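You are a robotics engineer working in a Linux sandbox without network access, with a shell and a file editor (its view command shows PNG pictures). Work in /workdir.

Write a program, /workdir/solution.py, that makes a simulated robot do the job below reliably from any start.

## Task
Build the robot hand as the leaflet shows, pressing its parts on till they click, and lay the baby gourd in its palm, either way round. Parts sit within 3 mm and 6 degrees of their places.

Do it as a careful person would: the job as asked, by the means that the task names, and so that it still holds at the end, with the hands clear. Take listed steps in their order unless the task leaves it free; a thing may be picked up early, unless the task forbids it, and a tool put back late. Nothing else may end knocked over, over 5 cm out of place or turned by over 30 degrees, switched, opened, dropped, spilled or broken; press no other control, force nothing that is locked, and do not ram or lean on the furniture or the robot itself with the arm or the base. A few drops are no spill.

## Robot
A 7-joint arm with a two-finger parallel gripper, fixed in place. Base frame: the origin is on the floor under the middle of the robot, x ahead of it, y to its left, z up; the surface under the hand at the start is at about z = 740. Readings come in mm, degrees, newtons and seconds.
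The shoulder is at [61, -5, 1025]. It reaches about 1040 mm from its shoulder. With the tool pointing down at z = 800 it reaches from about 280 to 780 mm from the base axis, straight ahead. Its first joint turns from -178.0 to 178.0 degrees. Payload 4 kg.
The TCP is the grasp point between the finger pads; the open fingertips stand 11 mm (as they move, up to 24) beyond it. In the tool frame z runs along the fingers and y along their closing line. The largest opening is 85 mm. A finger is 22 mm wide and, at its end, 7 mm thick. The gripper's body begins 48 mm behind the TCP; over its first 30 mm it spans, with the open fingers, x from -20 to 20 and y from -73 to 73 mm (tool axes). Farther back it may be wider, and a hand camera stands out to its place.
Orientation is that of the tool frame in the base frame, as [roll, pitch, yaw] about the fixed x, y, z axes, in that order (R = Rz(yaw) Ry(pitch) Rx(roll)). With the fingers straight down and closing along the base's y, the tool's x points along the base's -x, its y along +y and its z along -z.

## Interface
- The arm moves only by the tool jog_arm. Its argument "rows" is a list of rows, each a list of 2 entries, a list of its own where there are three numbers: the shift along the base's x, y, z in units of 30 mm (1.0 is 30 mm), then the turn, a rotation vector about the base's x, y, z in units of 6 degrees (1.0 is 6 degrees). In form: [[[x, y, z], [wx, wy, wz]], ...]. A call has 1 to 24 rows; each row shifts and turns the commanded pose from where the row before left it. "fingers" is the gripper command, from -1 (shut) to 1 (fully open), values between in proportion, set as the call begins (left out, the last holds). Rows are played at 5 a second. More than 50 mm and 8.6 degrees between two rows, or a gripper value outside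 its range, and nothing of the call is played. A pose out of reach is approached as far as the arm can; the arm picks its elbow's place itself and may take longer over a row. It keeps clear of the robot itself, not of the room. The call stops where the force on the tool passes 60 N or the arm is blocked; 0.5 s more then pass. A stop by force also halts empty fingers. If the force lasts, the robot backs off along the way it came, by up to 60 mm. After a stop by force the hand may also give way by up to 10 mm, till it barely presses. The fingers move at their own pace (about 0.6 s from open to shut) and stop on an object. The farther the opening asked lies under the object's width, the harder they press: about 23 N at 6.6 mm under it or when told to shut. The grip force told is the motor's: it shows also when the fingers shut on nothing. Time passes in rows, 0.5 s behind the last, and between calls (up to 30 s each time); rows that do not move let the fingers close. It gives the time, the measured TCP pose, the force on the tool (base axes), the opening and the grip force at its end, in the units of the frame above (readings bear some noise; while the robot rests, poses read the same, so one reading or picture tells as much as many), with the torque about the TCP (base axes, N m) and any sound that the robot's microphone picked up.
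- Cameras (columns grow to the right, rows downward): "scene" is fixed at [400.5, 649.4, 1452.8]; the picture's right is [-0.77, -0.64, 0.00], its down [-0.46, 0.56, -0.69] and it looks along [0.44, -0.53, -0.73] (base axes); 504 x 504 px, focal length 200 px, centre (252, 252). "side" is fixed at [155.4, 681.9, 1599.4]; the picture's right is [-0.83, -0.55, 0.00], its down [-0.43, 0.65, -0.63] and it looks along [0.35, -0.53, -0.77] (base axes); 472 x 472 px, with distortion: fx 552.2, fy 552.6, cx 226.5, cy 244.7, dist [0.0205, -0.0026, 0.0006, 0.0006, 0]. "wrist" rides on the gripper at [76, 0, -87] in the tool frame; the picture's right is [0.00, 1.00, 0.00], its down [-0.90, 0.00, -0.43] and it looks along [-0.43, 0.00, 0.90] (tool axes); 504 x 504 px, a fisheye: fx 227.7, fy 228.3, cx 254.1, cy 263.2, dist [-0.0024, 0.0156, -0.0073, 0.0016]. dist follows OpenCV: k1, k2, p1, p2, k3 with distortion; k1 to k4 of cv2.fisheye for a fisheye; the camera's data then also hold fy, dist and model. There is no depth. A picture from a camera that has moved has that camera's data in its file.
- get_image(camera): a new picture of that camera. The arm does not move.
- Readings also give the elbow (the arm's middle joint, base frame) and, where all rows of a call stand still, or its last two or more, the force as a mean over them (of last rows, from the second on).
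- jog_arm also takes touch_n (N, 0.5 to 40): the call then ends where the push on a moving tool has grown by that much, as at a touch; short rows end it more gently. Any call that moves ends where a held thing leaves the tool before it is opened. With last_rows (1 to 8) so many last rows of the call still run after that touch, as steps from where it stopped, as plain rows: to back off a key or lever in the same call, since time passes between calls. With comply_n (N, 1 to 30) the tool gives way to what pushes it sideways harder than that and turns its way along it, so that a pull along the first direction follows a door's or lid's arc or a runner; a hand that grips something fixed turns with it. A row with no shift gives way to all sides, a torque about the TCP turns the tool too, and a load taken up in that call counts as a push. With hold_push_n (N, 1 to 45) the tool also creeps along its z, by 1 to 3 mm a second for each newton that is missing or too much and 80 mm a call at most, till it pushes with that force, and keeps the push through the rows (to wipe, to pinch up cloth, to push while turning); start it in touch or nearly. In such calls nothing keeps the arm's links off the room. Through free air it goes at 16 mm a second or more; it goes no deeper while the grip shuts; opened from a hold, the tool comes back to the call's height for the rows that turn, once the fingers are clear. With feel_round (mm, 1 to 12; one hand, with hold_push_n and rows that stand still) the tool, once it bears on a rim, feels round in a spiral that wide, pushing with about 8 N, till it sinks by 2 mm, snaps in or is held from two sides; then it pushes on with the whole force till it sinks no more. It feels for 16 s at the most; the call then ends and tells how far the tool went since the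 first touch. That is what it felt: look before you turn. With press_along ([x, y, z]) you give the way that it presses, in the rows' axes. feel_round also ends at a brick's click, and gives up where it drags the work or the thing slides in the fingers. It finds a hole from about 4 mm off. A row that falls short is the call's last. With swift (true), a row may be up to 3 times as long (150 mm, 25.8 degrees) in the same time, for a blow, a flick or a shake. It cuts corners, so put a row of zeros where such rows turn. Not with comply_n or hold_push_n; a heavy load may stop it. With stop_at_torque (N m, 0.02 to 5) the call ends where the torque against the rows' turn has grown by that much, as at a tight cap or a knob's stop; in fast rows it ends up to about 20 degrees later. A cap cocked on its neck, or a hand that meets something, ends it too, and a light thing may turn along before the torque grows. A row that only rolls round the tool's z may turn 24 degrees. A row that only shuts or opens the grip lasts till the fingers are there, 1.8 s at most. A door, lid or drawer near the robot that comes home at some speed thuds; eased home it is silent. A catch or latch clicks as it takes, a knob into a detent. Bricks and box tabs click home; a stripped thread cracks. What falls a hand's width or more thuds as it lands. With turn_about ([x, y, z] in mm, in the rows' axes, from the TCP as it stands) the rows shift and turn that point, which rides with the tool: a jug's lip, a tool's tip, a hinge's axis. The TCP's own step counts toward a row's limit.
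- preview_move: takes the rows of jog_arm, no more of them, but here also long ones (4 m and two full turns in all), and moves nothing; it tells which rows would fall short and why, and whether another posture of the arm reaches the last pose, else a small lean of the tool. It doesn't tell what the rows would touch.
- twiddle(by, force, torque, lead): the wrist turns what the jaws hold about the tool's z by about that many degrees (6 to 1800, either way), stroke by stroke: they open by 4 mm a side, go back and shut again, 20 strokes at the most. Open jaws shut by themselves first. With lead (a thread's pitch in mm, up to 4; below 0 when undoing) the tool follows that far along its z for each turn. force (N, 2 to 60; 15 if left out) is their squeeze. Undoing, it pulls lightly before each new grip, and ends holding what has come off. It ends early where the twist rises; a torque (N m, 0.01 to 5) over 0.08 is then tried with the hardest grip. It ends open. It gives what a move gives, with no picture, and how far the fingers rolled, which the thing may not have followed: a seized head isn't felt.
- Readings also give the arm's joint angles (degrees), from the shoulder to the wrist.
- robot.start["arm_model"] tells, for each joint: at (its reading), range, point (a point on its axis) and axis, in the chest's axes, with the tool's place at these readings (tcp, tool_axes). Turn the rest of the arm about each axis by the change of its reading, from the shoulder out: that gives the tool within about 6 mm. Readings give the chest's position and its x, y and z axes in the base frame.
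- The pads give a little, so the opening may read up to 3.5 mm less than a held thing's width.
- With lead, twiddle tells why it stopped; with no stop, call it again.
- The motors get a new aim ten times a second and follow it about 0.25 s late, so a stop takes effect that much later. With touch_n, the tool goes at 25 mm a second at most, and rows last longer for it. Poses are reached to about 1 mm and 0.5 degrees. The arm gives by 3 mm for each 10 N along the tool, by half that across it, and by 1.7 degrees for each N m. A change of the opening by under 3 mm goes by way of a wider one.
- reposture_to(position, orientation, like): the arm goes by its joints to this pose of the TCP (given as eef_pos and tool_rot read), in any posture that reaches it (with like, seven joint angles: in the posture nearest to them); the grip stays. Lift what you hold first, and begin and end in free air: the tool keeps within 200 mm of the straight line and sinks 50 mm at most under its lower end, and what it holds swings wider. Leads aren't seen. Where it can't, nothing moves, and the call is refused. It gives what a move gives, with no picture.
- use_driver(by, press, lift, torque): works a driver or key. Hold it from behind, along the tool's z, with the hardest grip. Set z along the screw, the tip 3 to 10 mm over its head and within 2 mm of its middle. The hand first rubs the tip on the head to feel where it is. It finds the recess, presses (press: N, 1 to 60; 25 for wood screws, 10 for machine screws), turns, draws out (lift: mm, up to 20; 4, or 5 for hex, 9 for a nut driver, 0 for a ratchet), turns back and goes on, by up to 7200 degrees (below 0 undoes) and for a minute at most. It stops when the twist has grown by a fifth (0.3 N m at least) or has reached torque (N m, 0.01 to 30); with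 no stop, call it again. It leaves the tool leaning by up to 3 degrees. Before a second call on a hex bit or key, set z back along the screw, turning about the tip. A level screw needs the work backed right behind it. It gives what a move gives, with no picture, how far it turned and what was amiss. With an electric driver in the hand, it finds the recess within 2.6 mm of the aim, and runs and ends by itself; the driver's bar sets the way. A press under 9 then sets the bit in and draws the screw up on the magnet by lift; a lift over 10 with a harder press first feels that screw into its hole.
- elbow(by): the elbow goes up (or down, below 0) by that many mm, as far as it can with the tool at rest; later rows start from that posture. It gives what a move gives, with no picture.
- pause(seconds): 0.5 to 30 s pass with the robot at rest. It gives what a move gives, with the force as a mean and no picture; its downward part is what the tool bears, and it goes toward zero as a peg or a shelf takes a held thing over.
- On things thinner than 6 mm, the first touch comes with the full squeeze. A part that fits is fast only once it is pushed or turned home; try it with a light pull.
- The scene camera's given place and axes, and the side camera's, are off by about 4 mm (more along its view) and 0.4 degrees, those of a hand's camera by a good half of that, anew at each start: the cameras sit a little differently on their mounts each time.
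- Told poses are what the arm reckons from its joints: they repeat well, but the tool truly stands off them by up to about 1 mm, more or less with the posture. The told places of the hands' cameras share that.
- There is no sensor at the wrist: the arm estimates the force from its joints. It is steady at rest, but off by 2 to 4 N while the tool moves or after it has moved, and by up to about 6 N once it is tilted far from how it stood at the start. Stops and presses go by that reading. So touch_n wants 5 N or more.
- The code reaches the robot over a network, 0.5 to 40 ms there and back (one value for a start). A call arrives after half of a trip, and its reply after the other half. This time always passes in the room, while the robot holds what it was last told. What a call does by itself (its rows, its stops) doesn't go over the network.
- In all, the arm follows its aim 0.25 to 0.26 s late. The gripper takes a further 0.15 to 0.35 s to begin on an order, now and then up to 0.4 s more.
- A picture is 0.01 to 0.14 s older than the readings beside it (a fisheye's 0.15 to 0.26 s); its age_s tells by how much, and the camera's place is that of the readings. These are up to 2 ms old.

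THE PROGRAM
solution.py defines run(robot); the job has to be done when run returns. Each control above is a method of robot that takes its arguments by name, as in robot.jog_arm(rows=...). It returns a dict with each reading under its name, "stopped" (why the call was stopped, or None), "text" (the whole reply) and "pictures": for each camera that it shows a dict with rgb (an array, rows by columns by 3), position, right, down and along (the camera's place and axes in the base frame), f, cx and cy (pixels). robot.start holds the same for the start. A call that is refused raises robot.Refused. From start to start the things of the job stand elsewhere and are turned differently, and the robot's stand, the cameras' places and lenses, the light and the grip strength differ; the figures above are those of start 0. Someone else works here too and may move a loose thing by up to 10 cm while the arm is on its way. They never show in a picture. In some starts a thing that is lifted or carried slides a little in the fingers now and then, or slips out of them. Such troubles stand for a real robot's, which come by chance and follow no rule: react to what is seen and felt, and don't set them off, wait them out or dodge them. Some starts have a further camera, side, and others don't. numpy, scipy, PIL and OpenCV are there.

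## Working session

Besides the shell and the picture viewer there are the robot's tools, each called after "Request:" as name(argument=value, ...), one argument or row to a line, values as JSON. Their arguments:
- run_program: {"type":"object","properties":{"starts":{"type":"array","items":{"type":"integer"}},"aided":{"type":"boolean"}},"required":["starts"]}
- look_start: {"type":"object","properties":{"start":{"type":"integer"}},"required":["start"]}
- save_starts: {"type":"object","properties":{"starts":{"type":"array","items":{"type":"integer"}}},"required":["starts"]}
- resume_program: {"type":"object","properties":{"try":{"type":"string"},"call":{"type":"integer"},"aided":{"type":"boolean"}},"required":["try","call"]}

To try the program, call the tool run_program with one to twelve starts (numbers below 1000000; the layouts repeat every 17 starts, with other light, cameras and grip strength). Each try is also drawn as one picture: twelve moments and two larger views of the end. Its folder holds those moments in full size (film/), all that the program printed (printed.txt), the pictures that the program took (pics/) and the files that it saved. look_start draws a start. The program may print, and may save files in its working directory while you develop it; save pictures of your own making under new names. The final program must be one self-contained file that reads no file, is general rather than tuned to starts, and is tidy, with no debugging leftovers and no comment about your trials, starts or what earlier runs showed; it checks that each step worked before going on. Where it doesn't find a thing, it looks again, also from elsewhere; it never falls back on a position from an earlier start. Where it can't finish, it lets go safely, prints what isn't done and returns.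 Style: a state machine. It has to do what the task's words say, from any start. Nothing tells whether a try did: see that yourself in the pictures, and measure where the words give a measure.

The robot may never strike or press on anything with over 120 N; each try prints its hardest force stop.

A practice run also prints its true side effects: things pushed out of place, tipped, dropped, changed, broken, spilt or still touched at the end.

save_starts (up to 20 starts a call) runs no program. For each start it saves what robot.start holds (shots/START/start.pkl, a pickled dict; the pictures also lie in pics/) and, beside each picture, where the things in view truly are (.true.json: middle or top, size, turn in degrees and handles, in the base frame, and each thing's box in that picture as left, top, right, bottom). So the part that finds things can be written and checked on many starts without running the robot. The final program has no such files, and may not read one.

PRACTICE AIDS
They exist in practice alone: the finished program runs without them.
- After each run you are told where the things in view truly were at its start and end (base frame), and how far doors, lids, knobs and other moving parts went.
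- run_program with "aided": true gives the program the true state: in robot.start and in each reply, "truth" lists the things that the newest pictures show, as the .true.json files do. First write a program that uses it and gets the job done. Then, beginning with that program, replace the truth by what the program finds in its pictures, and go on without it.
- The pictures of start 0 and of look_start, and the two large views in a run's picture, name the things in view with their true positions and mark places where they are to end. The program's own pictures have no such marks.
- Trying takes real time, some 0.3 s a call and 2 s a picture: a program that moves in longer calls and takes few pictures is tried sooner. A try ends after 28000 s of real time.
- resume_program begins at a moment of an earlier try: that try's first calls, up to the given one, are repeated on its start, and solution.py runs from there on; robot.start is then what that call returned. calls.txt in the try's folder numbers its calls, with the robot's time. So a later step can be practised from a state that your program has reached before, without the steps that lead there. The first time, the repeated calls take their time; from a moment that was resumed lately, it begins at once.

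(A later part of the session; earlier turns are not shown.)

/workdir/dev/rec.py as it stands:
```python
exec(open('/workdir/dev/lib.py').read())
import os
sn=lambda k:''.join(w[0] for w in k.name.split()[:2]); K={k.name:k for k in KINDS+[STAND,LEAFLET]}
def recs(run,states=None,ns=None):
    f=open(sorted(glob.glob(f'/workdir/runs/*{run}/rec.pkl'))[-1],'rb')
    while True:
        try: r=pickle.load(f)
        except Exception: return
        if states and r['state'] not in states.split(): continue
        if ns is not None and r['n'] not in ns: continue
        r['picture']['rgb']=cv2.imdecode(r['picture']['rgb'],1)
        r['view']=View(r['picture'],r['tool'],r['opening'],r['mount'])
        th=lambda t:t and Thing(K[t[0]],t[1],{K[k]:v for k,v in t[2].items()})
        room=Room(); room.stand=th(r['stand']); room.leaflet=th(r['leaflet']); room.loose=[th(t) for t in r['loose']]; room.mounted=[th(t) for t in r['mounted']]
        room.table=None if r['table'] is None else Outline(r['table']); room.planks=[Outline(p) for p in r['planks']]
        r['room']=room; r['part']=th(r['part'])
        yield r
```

Request:
resume_program(
  try="038_start1715",
  call=149,
)

```text
start 1715: the program ran to its end; ended at 486 s after 111 calls; force stops 0; side effects: none; picture: runs/040_start1715/film.png
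truly, at the start (base frame, mm): robot hand stand middle [568.0, -100.0, 772.0], turned -90.0 degrees; palm pad middle [433.0, -475.0, 757.0], turned -117.0 degrees; baby gourd middle [388.0, -328.0, 763.0], turned -132.0 degrees; driver board middle [719.0, -133.0, 748.0], turned 78.0 degrees; palm cover middle [628.0, -273.0, 758.0], turned -84.0 degrees; finger motor middle [657.0, 35.0, 765.0], turned -42.0 degrees; finger lower link middle [642.0, 303.0, 765.0], turned -118.0 degrees; finger upper link middle [661.0, 393.0, 755.0], turned -153.0 degrees; finger tip middle [494.0, 356.0, 756.0], turned -26.0 degrees; finger motor middle [417.0, 182.0, 756.0], turned 57.0 degrees; finger lower link middle [402.0, -155.0, 756.0], turned -150.0 degrees; finger upper link middle [414.0, -54.0, 755.0], turned -154.0 degrees; finger tip middle [705.0, -31.0, 756.0], turned -61.0 degrees; finger motor middle [499.0, 92.0, 765.0], turned -159.0 degrees; finger lower link middle [735.0, 100.0, 756.0], turned 110.0 degrees; finger upper link middle [415.0, 94.0, 755.0], turned 44.0 degrees
truly, at the end (base frame, mm): robot hand stand middle [568.0, -100.0, 772.0], turned -90.0 degrees; palm pad middle [433.0, -475.0, 757.0], turned -117.0 degrees; baby gourd middle [388.0, -328.0, 763.0], turned -132.0 degrees; driver board middle [590.0, -100.0, 779.0], turned 90.0 degrees; palm cover middle [590.0, -100.0, 797.0], turned -90.0 degrees; finger motor middle [657.0, 35.0, 765.0], turned -42.0 degrees; finger lower link middle [642.0, 303.0, 765.0], turned -118.0 degrees; finger upper link middle [661.0, 393.0, 755.0], turned -153.0 degrees; finger tip middle [494.0, 356.0, 756.0], turned -26.0 degrees; finger motor middle [417.0, 182.0, 756.0], turned 57.0 degrees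; finger lower link middle [402.0, -155.0, 756.0], turned -150.0 degrees; finger upper link middle [414.0, -54.0, 755.0], turned -154.0 degrees; finger tip middle [705.0, -31.0, 756.0], turned -61.0 degrees; finger motor middle [499.0, 92.0, 765.0], turned -159.0 degrees; finger lower link middle [735.0, 100.0, 756.0], turned 110.0 degrees; finger upper link middle [415.0, 94.0, 755.0], turned 44.0 degrees
Stopped: dev test. Not done: palm pad, thumb motor, finger motor, finger motor, finger motor, thumb lower link, finger lower link, finger lower link, finger lower link, thumb upper link, finger upper link, finger upper link, finger upper link, thumb tip, finger tip, finger tip, finger tip, baby gourd.
left 18 real 256 cpu 51
```

```bash
cd /workdir && grep -v "^      #" runs/040_start1715/log.txt | cut -c1-150 | head -30; cat src/*.py > solution.py; cp solution.py dev/final_041.py; awk 'length>120' solution.py; python3 -c "exec(open('solution.py').read()); print('ok')"; grep -c "dev test\|_log\|pickle" solution.py
```

```text
overview [20 left] t=276.5 real=97 cpu=1
calibrate [20 left] t=293.5 real=108 cpu=2
survey [19 left] t=310.5 real=118 cpu=4
   -> 19 [('bg', 394, -322, 5), ('pp', 434, -475, 8), ('tl', 593, -566, 0), ('tu', 424, -563, 0), ('tt', 676, -391, 17), ('tm', 724, -310, 0), ('fm', 
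choose [19 left] t=352.7 real=169 cpu=26
inspect [19 left] t=352.7 real=169 cpu=26
   -> finger lower link [ 632.3 -186.4  758.9] yaw 86.2 tilt 81.8 [] loose 18
search_stand [19 left] t=385.1 real=183 cpu=29
   -> ('palm cover', array([87. , 59. , 22.3]), 58)
make_plan [19 left] t=416.4 real=220 cpu=48
   -> FETCH axis [1 0 0] holdcost 1.5 tilt 28 skew 0 open 60 cost 2.1 target [ 560. -300.  749.] tilt 30
pick [19 left] t=416.4 real=221 cpu=49
set_down [19 left] t=440.4 real=231 cpu=49
inspect [19 left] t=450.0 real=236 cpu=49
   -> palm cover [ 559.1 -300.2  757.3] yaw -0.4 tilt 0.0 [] loose 19
make_plan [19 left] t=459.6 real=242 cpu=50
   -> FINAL axis [0 1 0] holdcost 0.0 tilt 0 skew 0 open 26 cost 0.0 target [ 590.3 -100.4  788. ] tilt 0
pick [19 left] t=459.6 real=243 cpu=51
present [19 left] t=473.0 real=248 cpu=51
   -> slip [0.7 0.2]
press [19 left] t=476.8 real=252 cpu=51
push_home [19 left] t=484.4 real=255 cpu=51
give_up [18 left] t=484.4 real=255 cpu=51
ok
0
```

```bash
cd /workdir && cat src/*.py | cmp - solution.py && cmp solution.py dev/final_041.py && echo "solution.py is the clean final build"
```

```text
solution.py is the clean final build
```

Request:
run_program(
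  starts=[34000,34001,34002,34003,34004,34005,34006,34007,34008],
)

```text
start 34000: the program ran to its end; ended at 1129 s after 655 calls; force stops 0; side effects: none; picture: runs/041_start34000/film.png
truly, at the start (base frame, mm): robot hand stand middle [514.0, 60.0, 772.0], turned -91.0 degrees; palm pad middle [423.0, -465.0, 751.0], turned 159.0 degrees; baby gourd middle [448.0, -166.0, 772.0], turned -90.0 degrees; driver board middle [554.0, -135.0, 757.0], turned -32.0 degrees; palm cover middle [354.0, -60.0, 749.0], turned 107.0 degrees; finger motor middle [491.0, 505.0, 756.0], turned -151.0 degrees; finger lower link middle [487.0, 187.0, 765.0], turned -142.0 degrees; finger upper link middle [362.0, 276.0, 755.0], turned -76.0 degrees; finger tip middle [643.0, 271.0, 756.0], turned 94.0 degrees; finger motor middle [350.0, 57.0, 756.0], turned 139.0 degrees; finger lower link middle [769.0, 341.0, 756.0], turned -15.0 degrees; finger upper link middle [342.0, 109.0, 755.0], turned -8.0 degrees; finger tip middle [548.0, 313.0, 765.0], turned -91.0 degrees; finger motor middle [711.0, -74.0, 756.0], turned -149.0 degrees; finger lower link middle [348.0, 389.0, 756.0], turned 68.0 degrees; finger upper link middle [361.0, 183.0, 755.0], turned -175.0 degrees
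truly, at the end (base frame, mm): robot hand stand middle [514.0, 60.0, 772.0], turned -91.0 degrees; palm pad middle [536.0, 59.0, 807.0], turned -92.0 degrees; baby gourd middle [536.0, 70.0, 835.0], turned 88.0 degrees; driver board middle [536.0, 59.0, 779.0], turned 89.0 degrees; palm cover middle [536.0, 59.0, 797.0], turned -92.0 degrees; finger motor middle [583.0, 14.0, 808.0], turned 88.0 degrees; finger lower link middle [587.0, 102.0, 833.0], turned -92.0 degrees; finger upper link middle [585.0, 14.0, 857.0], turned -92.0 degrees; finger tip middle [582.0, 102.0, 881.0], turned -92.0 degrees; finger motor middle [584.0, 58.0, 808.0], turned 88.0 degrees; finger lower link middle [586.0, 58.0, 833.0], turned -92.0 degrees; finger upper link middle [585.0, 58.0, 857.0], turned -91.0 degrees; finger tip middle [581.0, 58.0, 881.0], turned -91.0 degrees; finger motor middle [585.0, 102.0, 808.0], turned -92.0 degrees; finger lower link middle [585.0, 14.0, 833.0], turned -91.0 degrees; finger upper link middle [586.0, 102.0, 857.0], turned -91.0 degrees
Setback: stopped in row 12: the held thing left the tool; the commanded pose is now the measured one
The hand is built and holds the gourd.

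start 34001: the program ran to its end; ended at 1300 s after 737 calls; force stops 0; side effects: none; picture: runs/041_start34001/film.png
truly, at the start (base frame, mm): robot hand stand middle [594.0, -18.0, 772.0], turned -89.0 degrees; palm pad middle [835.0, -360.0, 751.0], turned -19.0 degrees; baby gourd middle [548.0, -216.0, 772.0], turned -90.0 degrees; driver board middle [730.0, -299.0, 757.0], turned -30.0 degrees; palm cover middle [531.0, -477.0, 749.0], turned 97.0 degrees; finger motor middle [759.0, 253.0, 756.0], turned -86.0 degrees; finger lower link middle [464.0, 47.0, 756.0], turned 120.0 degrees; finger upper link middle [831.0, 172.0, 755.0], turned 105.0 degrees; finger tip middle [734.0, 31.0, 756.0], turned 63.0 degrees; finger motor middle [552.0, 178.0, 765.0], turned 6.0 degrees; finger lower link middle [551.0, 224.0, 765.0], turned 105.0 degrees; finger upper link middle [572.0, 308.0, 764.0], turned 43.0 degrees; finger tip middle [536.0, 425.0, 760.0], turned 106.0 degrees; finger motor middle [785.0, 64.0, 756.0], turned 61.0 degrees; finger lower link middle [766.0, -222.0, 756.0], turned 45.0 degrees; finger upper link middle [713.0, 220.0, 753.0], turned 59.0 degrees
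truly, at the end (base frame, mm): robot hand stand middle [594.0, -18.0, 772.0], turned -89.0 degrees; palm pad middle [616.0, -18.0, 807.0], turned -89.0 degrees; baby gourd middle [616.0, -6.0, 835.0], turned 90.0 degrees; driver board middle [616.0, -18.0, 779.0], turned -89.0 degrees; palm cover middle [616.0, -18.0, 797.0], turned -89.0 degrees; finger motor middle [665.0, -61.0, 808.0], turned -89.0 degrees; finger lower link middle [666.0, 27.0, 833.0], turned -89.0 degrees; finger upper link middle [665.0, 27.0, 857.0], turned -89.0 degrees; finger tip middle [660.0, 27.0, 881.0], turned -90.0 degrees; finger motor middle [664.0, -17.0, 808.0], turned -89.0 degrees; finger lower link middle [667.0, -61.0, 833.0], turned -90.0 degrees; finger upper link middle [666.0, -17.0, 857.0], turned -89.0 degrees; finger tip middle [662.0, -61.0, 881.0], turned -89.0 degrees; finger motor middle [664.0, 27.0, 808.0], turned 90.0 degrees; finger lower link middle [666.0, -17.0, 833.0], turned -90.0 degrees; finger upper link middle [666.0, -61.0, 857.0], turned -89.0 degrees
The hand is built and holds the gourd.

start 34002: the program ran to its end; ended at 1133 s after 634 calls; force stops 0; side effects: none; picture: runs/041_start34002/film.png
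truly, at the start (base frame, mm): robot hand stand middle [518.0, 50.0, 772.0], turned -90.0 degrees; palm pad middle [424.0, -326.0, 759.0], turned -148.0 degrees; baby gourd middle [383.0, -155.0, 763.0], turned -102.0 degrees; driver board middle [540.0, -139.0, 757.0], turned -115.0 degrees; palm cover middle [679.0, -208.0, 751.0], turned 131.0 degrees; finger motor middle [442.0, 511.0, 756.0], turned 172.0 degrees; finger lower link middle [572.0, 523.0, 756.0], turned 17.0 degrees; finger upper link middle [800.0, 250.0, 755.0], turned 7.0 degrees; finger tip middle [736.0, 325.0, 756.0], turned 17.0 degrees; finger motor middle [384.0, 26.0, 756.0], turned 97.0 degrees; finger lower link middle [541.0, 264.0, 765.0], turned -77.0 degrees; finger upper link middle [343.0, 370.0, 755.0], turned 46.0 degrees; finger tip middle [645.0, 115.0, 756.0], turned 73.0 degrees; finger motor middle [360.0, 222.0, 756.0], turned -163.0 degrees; finger lower link middle [442.0, 444.0, 765.0], turned 91.0 degrees; finger upper link middle [444.0, 328.0, 764.0], turned -62.0 degrees
truly, at the end (base frame, mm): robot hand stand middle [518.0, 50.0, 772.0], turned -90.0 degrees; palm pad middle [540.0, 49.0, 807.0], turned 90.0 degrees; baby gourd middle [540.0, 61.0, 835.0], turned 90.0 degrees; driver board middle [540.0, 50.0, 779.0], turned -90.0 degrees; palm cover middle [540.0, 50.0, 797.0], turned -90.0 degrees; finger motor middle [588.0, 6.0, 808.0], turned 90.0 degrees; finger lower link middle [590.0, 6.0, 833.0], turned -91.0 degrees; finger upper link middle [590.0, 94.0, 857.0], turned -90.0 degrees; finger tip middle [585.0, 50.0, 881.0], turned -90.0 degrees; finger motor middle [588.0, 94.0, 808.0], turned 90.0 degrees; finger lower link middle [590.0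, 94.0, 833.0], turned -90.0 degrees; finger upper link middle [590.0, 6.0, 857.0], turned -90.0 degrees; finger tip middle [585.0, 94.0, 881.0], turned -91.0 degrees; finger motor middle [588.0, 50.0, 808.0], turned 90.0 degrees; finger lower link middle [590.0, 50.0, 833.0], turned -90.0 degrees; finger upper link middle [590.0, 50.0, 857.0], turned -90.0 degrees
The hand is built and holds the gourd.

start 34003: the program ran to its end; ended at 1196 s after 681 calls; force stops 0; side effects: none; picture: runs/041_start34003/film.png
truly, at the start (base frame, mm): robot hand stand middle [469.0, 7.0, 772.0], turned -89.0 degrees; palm pad middle [407.0, -327.0, 760.0], turned -93.0 degrees; baby gourd middle [314.0, -257.0, 763.0], turned 75.0 degrees; driver board middle [309.0, 29.0, 748.0], turned -41.0 degrees; palm cover middle [517.0, -344.0, 758.0], turned 149.0 degrees; finger motor middle [678.0, 334.0, 756.0], turned -9.0 degrees; finger lower link middle [592.0, 55.0, 756.0], turned -10.0 degrees; finger upper link middle [285.0, 323.0, 755.0], turned 178.0 degrees; finger tip middle [360.0, 228.0, 765.0], turned 22.0 degrees; finger motor middle [468.0, 428.0, 765.0], turned -93.0 degrees; finger lower link middle [595.0, 207.0, 752.0], turned -1.0 degrees; finger upper link middle [602.0, 422.0, 752.0], turned -158.0 degrees; finger tip middle [630.0, 162.0, 756.0], turned 99.0 degrees; finger motor middle [303.0, -75.0, 756.0], turned -110.0 degrees; finger lower link middle [627.0, -59.0, 756.0], turned 60.0 degrees; finger upper link middle [573.0, 153.0, 760.0], turned 38.0 degrees
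truly, at the end (base frame, mm): robot hand stand middle [469.0, 7.0, 772.0], turned -89.0 degrees; palm pad middle [492.0, 7.0, 807.0], turned 91.0 degrees; baby gourd middle [492.0, -5.0, 835.0], turned -89.0 degrees; driver board middle [491.0, 7.0, 779.0], turned -89.0 degrees; palm cover middle [491.0, 7.0, 797.0], turned -89.0 degrees; finger motor middle [539.0, 7.0, 808.0], turned -89.0 degrees; finger lower link middle [542.0, -37.0, 833.0], turned -89.0 degrees; finger upper link middle [540.0, 52.0, 857.0], turned -90.0 degrees; finger tip middle [537.0, -37.0, 881.0], turned -90.0 degrees; finger motor middle [540.0, -37.0, 808.0], turned -89.0 degrees; finger lower link middle [541.0, 7.0, 833.0], turned -90.0 degrees; finger upper link middle [541.0, -37.0, 857.0], turned -89.0 degrees; finger tip middle [536.0, 51.0, 881.0], turned -89.0 degrees; finger motor middle [539.0, 51.0, 808.0], turned -89.0 degrees; finger lower link middle [541.0, 51.0, 833.0], turned -89.0 degrees; finger upper link middle [541.0, 7.0, 857.0], turned -90.0 degrees
The hand is built and holds the gourd.

start 34004: the program ran to its end; ended at 1116 s after 649 calls; force stops 0; side effects: none; picture: runs/041_start34004/film.png
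truly, at the start (base frame, mm): robot hand stand middle [524.0, -99.0, 772.0], turned -101.0 degrees; palm pad middle [701.0, -574.0, 751.0], turned -37.0 degrees; baby gourd middle [448.0, -316.0, 772.0], turned -90.0 degrees; driver board middle [582.0, -278.0, 757.0], turned 85.0 degrees; palm cover middle [349.0, -217.0, 749.0], turned 168.0 degrees; finger motor middle [687.0, 285.0, 756.0], turned -3.0 degrees; finger lower link middle [490.0, 254.0, 765.0], turned 77.0 degrees; finger upper link middle [388.0, 47.0, 752.0], turned 12.0 degrees; finger tip middle [744.0, 324.0, 756.0], turned -17.0 degrees; finger motor middle [358.0, 310.0, 756.0], turned 114.0 degrees; finger lower link middle [528.0, 410.0, 756.0], turned -5.0 degrees; finger upper link middle [728.0, 102.0, 755.0], turned -94.0 degrees; finger tip middle [675.0, -46.0, 756.0], turned 86.0 degrees; finger motor middle [368.0, -2.0, 756.0], turned 102.0 degrees; finger lower link middle [634.0, 195.0, 761.0], turned 87.0 degrees; finger upper link middle [341.0, 167.0, 755.0], turned -82.0 degrees
truly, at the end (base frame, mm): robot hand stand middle [524.0, -99.0, 772.0], turned -101.0 degrees; palm pad middle [545.0, -103.0, 807.0], turned -101.0 degrees; baby gourd middle [544.0, -114.0, 834.0], turned -102.0 degrees; driver board middle [545.0, -103.0, 779.0], turned 78.0 degrees; palm cover middle [545.0, -103.0, 797.0], turned -101.0 degrees; finger motor middle [592.0, -113.0, 808.0], turned -102.0 degrees; finger lower link middle [603.0, -70.0, 833.0], turned -102.0 degrees; finger upper link middle [585.0, -156.0, 857.0], turned -101.0 degrees; finger tip middle [581.0, -155.0, 881.0], turned -102.0 degrees; finger motor middle [584.0, -156.0, 808.0], turned 79.0 degrees; finger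 lower link middle [594.0, -113.0, 833.0], turned -102.0 degrees; finger upper link middle [603.0, -70.0, 857.0], turned -101.0 degrees; finger tip middle [598.0, -69.0, 881.0], turned -101.0 degrees; finger motor middle [601.0, -70.0, 808.0], turned 79.0 degrees; finger lower link middle [586.0, -156.0, 833.0], turned -101.0 degrees; finger upper link middle [594.0, -113.0, 857.0], turned -101.0 degrees
The hand is built and holds the gourd.

start 34005: the program ran to its end; ended at 1077 s after 616 calls; force stops 0; side effects: none; picture: runs/041_start34005/film.png
truly, at the start (base frame, mm): robot hand stand middle [481.0, 256.0, 772.0], turned -46.0 degrees; palm pad middle [733.0, -127.0, 756.0], turned 111.0 degrees; baby gourd middle [681.0, 274.0, 767.0], turned -134.0 degrees; driver board middle [378.0, 360.0, 757.0], turned 169.0 degrees; palm cover middle [775.0, 245.0, 749.0], turned 77.0 degrees; finger motor middle [398.0, 612.0, 756.0], turned 47.0 degrees; finger lower link middle [283.0, 376.0, 765.0], turned 177.0 degrees; finger upper link middle [172.0, 520.0, 764.0], turned 122.0 degrees; finger tip middle [519.0, 527.0, 756.0], turned -146.0 degrees; finger motor middle [246.0, 235.0, 756.0], turned -96.0 degrees; finger lower link middle [189.0, 460.0, 765.0], turned 161.0 degrees; finger upper link middle [364.0, 138.0, 755.0], turned -82.0 degrees; finger tip middle [559.0, 481.0, 756.0], turned 6.0 degrees; finger motor middle [192.0, 309.0, 756.0], turned 132.0 degrees; finger lower link middle [241.0, 500.0, 765.0], turned 59.0 degrees; finger upper link middle [597.0, 409.0, 755.0], turned 49.0 degrees
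truly, at the end (base frame, mm): robot hand stand middle [481.0, 256.0, 772.0], turned -46.0 degrees; palm pad middle [497.0, 272.0, 807.0], turned -46.0 degrees; baby gourd middle [505.0, 264.0, 835.0], turned -46.0 degrees; driver board middle [497.0, 271.0, 779.0], turned 133.0 degrees; palm cover middle [497.0, 271.0, 797.0], turned -47.0 degrees; finger motor middle [531.0, 304.0, 808.0], turned -47.0 degrees; finger lower link middle [502.0, 338.0, 833.0], turned -46.0 degrees; finger upper link middle [563.0, 274.0, 857.0], turned -47.0 degrees; finger tip middle [529.0, 302.0, 881.0], turned -46.0 degrees; finger motor middle [501.0, 336.0, 808.0], turned -47.0 degrees; finger lower link middle [563.0, 274.0, 833.0], turned -47.0 degrees; finger upper link middle [532.0, 305.0, 857.0], turned -46.0 degrees; finger tip middle [499.0, 334.0, 881.0], turned -47.0 degrees; finger motor middle [562.0, 272.0, 808.0], turned 133.0 degrees; finger lower link middle [533.0, 306.0, 833.0], turned -47.0 degrees; finger upper link middle [502.0, 337.0, 857.0], turned -46.0 degrees
The hand is built and holds the gourd.

start 34006: the program ran to its end; ended at 1133 s after 648 calls; force stops 0; side effects: none; picture: runs/041_start34006/film.png
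truly, at the start (base frame, mm): robot hand stand middle [468.0, 100.0, 772.0], turned -90.0 degrees; palm pad middle [514.0, -264.0, 760.0], turned -105.0 degrees; baby gourd middle [502.0, -120.0, 772.0], turned -104.0 degrees; driver board middle [632.0, -62.0, 757.0], turned 19.0 degrees; palm cover middle [565.0, -387.0, 751.0], turned 75.0 degrees; finger motor middle [669.0, 478.0, 756.0], turned -90.0 degrees; finger lower link middle [569.0, 239.0, 765.0], turned 82.0 degrees; finger upper link middle [604.0, 425.0, 752.0], turned 147.0 degrees; finger tip middle [551.0, 368.0, 765.0], turned -89.0 degrees; finger motor middle [336.0, 30.0, 756.0], turned 96.0 degrees; finger lower link middle [607.0, 179.0, 756.0], turned -169.0 degrees; finger upper link middle [293.0, 171.0, 755.0], turned 141.0 degrees; finger tip middle [300.0, 552.0, 756.0], turned 51.0 degrees; finger motor middle [283.0, 272.0, 756.0], turned -165.0 degrees; finger lower link middle [599.0, 96.0, 756.0], turned 136.0 degrees; finger upper link middle [331.0, 226.0, 755.0], turned -177.0 degrees
truly, at the end (base frame, mm): robot hand stand middle [468.0, 100.0, 772.0], turned -90.0 degrees; palm pad middle [490.0, 100.0, 807.0], turned 90.0 degrees; baby gourd middle [490.0, 111.0, 834.0], turned 89.0 degrees; driver board middle [490.0, 100.0, 779.0], turned 90.0 degrees; palm cover middle [490.0, 100.0, 797.0], turned -90.0 degrees; finger motor middle [538.0, 56.0, 808.0], turned -90.0 degrees; finger lower link middle [540.0, 56.0, 833.0], turned -90.0 degrees; finger upper link middle [540.0, 56.0, 857.0], turned -90.0 degrees; finger tip middle [535.0, 144.0, 881.0], turned -90.0 degrees; finger motor middle [538.0, 144.0, 808.0], turned 90.0 degrees; finger lower link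 middle [540.0, 100.0, 833.0], turned -90.0 degrees; finger upper link middle [540.0, 100.0, 857.0], turned -90.0 degrees; finger tip middle [535.0, 56.0, 881.0], turned -90.0 degrees; finger motor middle [538.0, 100.0, 808.0], turned 90.0 degrees; finger lower link middle [540.0, 144.0, 833.0], turned -90.0 degrees; finger upper link middle [540.0, 144.0, 857.0], turned -90.0 degrees
The hand is built and holds the gourd.

start 34007: the program ran to its end; ended at 1208 s after 688 calls; force stops 0; side effects: none; picture: runs/041_start34007/film.png
truly, at the start (base frame, mm): robot hand stand middle [556.0, 4.0, 772.0], turned -92.0 degrees; palm pad middle [448.0, -460.0, 751.0], turned 150.0 degrees; baby gourd middle [420.0, -209.0, 763.0], turned 73.0 degrees; driver board middle [538.0, -146.0, 757.0], turned 153.0 degrees; palm cover middle [578.0, -466.0, 751.0], turned 127.0 degrees; finger motor middle [522.0, 463.0, 756.0], turned 37.0 degrees; finger lower link middle [791.0, 311.0, 756.0], turned -38.0 degrees; finger upper link middle [712.0, 177.0, 753.0], turned 68.0 degrees; finger tip middle [563.0, 524.0, 756.0], turned 173.0 degrees; finger motor middle [795.0, 145.0, 756.0], turned -39.0 degrees; finger lower link middle [710.0, 43.0, 756.0], turned 22.0 degrees; finger upper link middle [413.0, 269.0, 755.0], turned 79.0 degrees; finger tip middle [518.0, 242.0, 765.0], turned -69.0 degrees; finger motor middle [719.0, 236.0, 756.0], turned 127.0 degrees; finger lower link middle [418.0, 124.0, 756.0], turned -48.0 degrees; finger upper link middle [530.0, 161.0, 764.0], turned 13.0 degrees
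truly, at the end (base frame, mm): robot hand stand middle [557.0, 4.0, 772.0], turned -92.0 degrees; palm pad middle [579.0, 4.0, 807.0], turned -92.0 degrees; baby gourd middle [580.0, 13.0, 835.0], turned 88.0 degrees; driver board middle [578.0, 3.0, 779.0], turned -92.0 degrees; palm cover middle [578.0, 3.0, 797.0], turned -92.0 degrees; finger motor middle [625.0, -43.0, 808.0], turned -92.0 degrees; finger lower link middle [627.0, -43.0, 833.0], turned -92.0 degrees; finger upper link middle [626.0, -43.0, 857.0], turned -92.0 degrees; finger tip middle [622.0, -43.0, 881.0], turned -92.0 degrees; finger motor middle [628.0, 45.0, 808.0], turned -92.0 degrees; finger lower link middle [630.0, 45.0, 833.0], turned -92.0 degrees; finger upper link middle [628.0, 1.0, 857.0], turned -92.0 degrees; finger tip middle [625.0, 45.0, 881.0], turned -93.0 degrees; finger motor middle [626.0, 1.0, 808.0], turned 88.0 degrees; finger lower link middle [628.0, 1.0, 833.0], turned -92.0 degrees; finger upper link middle [630.0, 45.0, 857.0], turned -92.0 degrees
The hand is built and holds the gourd.

start 34008: the program ran to its end; ended at 1118 s after 646 calls; force stops 0; side effects: none; picture: runs/041_start34008/film.png
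truly, at the start (base frame, mm): robot hand stand middle [513.0, -97.0, 772.0], turned -97.0 degrees; palm pad middle [364.0, -572.0, 756.0], turned 58.0 degrees; baby gourd middle [435.0, -353.0, 772.0], turned -92.0 degrees; driver board middle [694.0, -176.0, 748.0], turned -51.0 degrees; palm cover middle [752.0, -370.0, 749.0], turned -125.0 degrees; finger motor middle [393.0, 42.0, 752.0], turned 80.0 degrees; finger lower link middle [657.0, 205.0, 756.0], turned 175.0 degrees; finger upper link middle [561.0, 174.0, 764.0], turned 174.0 degrees; finger tip middle [443.0, 238.0, 765.0], turned -83.0 degrees; finger motor middle [650.0, 365.0, 756.0], turned -31.0 degrees; finger lower link middle [560.0, 242.0, 765.0], turned -180.0 degrees; finger upper link middle [437.0, 296.0, 764.0], turned 167.0 degrees; finger tip middle [675.0, 85.0, 756.0], turned -139.0 degrees; finger motor middle [350.0, 210.0, 756.0], turned -76.0 degrees; finger lower link middle [677.0, -16.0, 756.0], turned 80.0 degrees; finger upper link middle [346.0, 3.0, 755.0], turned -32.0 degrees
truly, at the end (base frame, mm): robot hand stand middle [513.0, -97.0, 772.0], turned -97.0 degrees; palm pad middle [535.0, -100.0, 807.0], turned -97.0 degrees; baby gourd middle [532.0, -111.0, 835.0], turned -96.0 degrees; driver board middle [535.0, -100.0, 779.0], turned -97.0 degrees; palm cover middle [535.0, -100.0, 797.0], turned 83.0 degrees; finger motor middle [577.0, -150.0, 808.0], turned -97.0 degrees; finger lower link middle [585.0, -106.0, 833.0], turned -97.0 degrees; finger upper link middle [590.0, -62.0, 857.0], turned -97.0 degrees; finger tip middle [574.0, -149.0, 881.0], turned -97.0 degrees; finger motor middle [583.0, -106.0, 808.0], turned -97.0 degrees; finger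 lower link middle [579.0, -150.0, 833.0], turned -97.0 degrees; finger upper link middle [579.0, -150.0, 857.0], turned -97.0 degrees; finger tip middle [585.0, -62.0, 881.0], turned -97.0 degrees; finger motor middle [588.0, -62.0, 808.0], turned -97.0 degrees; finger lower link middle [590.0, -63.0, 833.0], turned -97.0 degrees; finger upper link middle [584.0, -106.0, 857.0], turned -96.0 degrees
Setback: the arm fell short of its goal
Setback: stopped in row 9: the held thing left the tool; the commanded pose is now the measured one
The hand is built and holds the gourd.
```

```bash
cd /workdir && cmp solution.py dev/final_041.py && python3 dev/endcheck.py 041_start34000:514,60,-91.3 041_start34001:594,-18,-89.4 041_start34002:518,50,-90 041_start34003:469,7,-89.5 041_start34004:524,-99,-101.2 041_start34005:481,256,-46.4 041_start34006:468,100,-90 041_start34007:556.5,4,-92 041_start34008:513,-97,-97
```

```text
041_start34000 tm 0.2/0/0.51 tl 1.5/1/0.57 tu 2.1/1/0.57 tt 2.0/0/0.70 ft 1.4/1/0.58 ft 1.6/0/0.68 ft 1.5/1/0.72
041_start34001 tm 0.7/2/0.59 tl 1.6/1/0.64 tu 1.3/1/0.56 tt 1.6/0/0.74 ft 1.3/2/0.63 ft 1.6/0/0.66 ft 1.8/1/0.59
041_start34002 tm 0.7/2/0.53 tl 1.8/2/0.55 tu 1.8/0/0.50 tt 2.3/1/0.59 ft 1.8/1/0.47 ft 2.1/1/0.52 ft 2.6/3/0.54
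041_start34003 tm 0.3/1/0.51 tl 0.8/1/0.56 tu 0.9/0/0.57 tt 0.8/2/0.59 ft 0.7/1/0.57 ft 1.0/1/0.71 ft 1.1/0/0.65
041_start34004 tm 1.2/4/0.45 tl 1.0/2/0.48 tu 1.7/0/0.49 tt 1.8/1/0.56 ft 1.9/3/0.41 ft 2.4/3/0.54 ft 2.5/3/0.49
041_start34005 tm 0.3/0/0.49 tl 0.6/0/0.55 tu 0.8/1/0.46 tt 1.5/0/0.67 ft 1.5/1/0.45 ft 1.6/0/0.54 ft 1.9/1/0.52
041_start34006 tm 0.8/0/0.48 tl 2.5/1/0.56 tu 2.9/1/0.52 tt 2.3/0/0.71 ft 2.2/1/0.63 ft 2.1/1/0.62 ft 2.2/0/0.64
041_start34007 tm 1.6/1/0.48 tl 2.0/0/0.52 tu 1.4/2/0.44 tt 1.7/1/0.65 ft 1.1/1/0.57 ft 1.5/2/0.62 ft 1.7/1/0.60
041_start34008 tm 1.5/0/0.51 tl 2.0/3/0.41 tu 0.7/2/0.43 tt 1.4/1/0.46 ft 0.8/2/0.49 ft 1.5/1/0.50 ft 2.5/1/0.45
```

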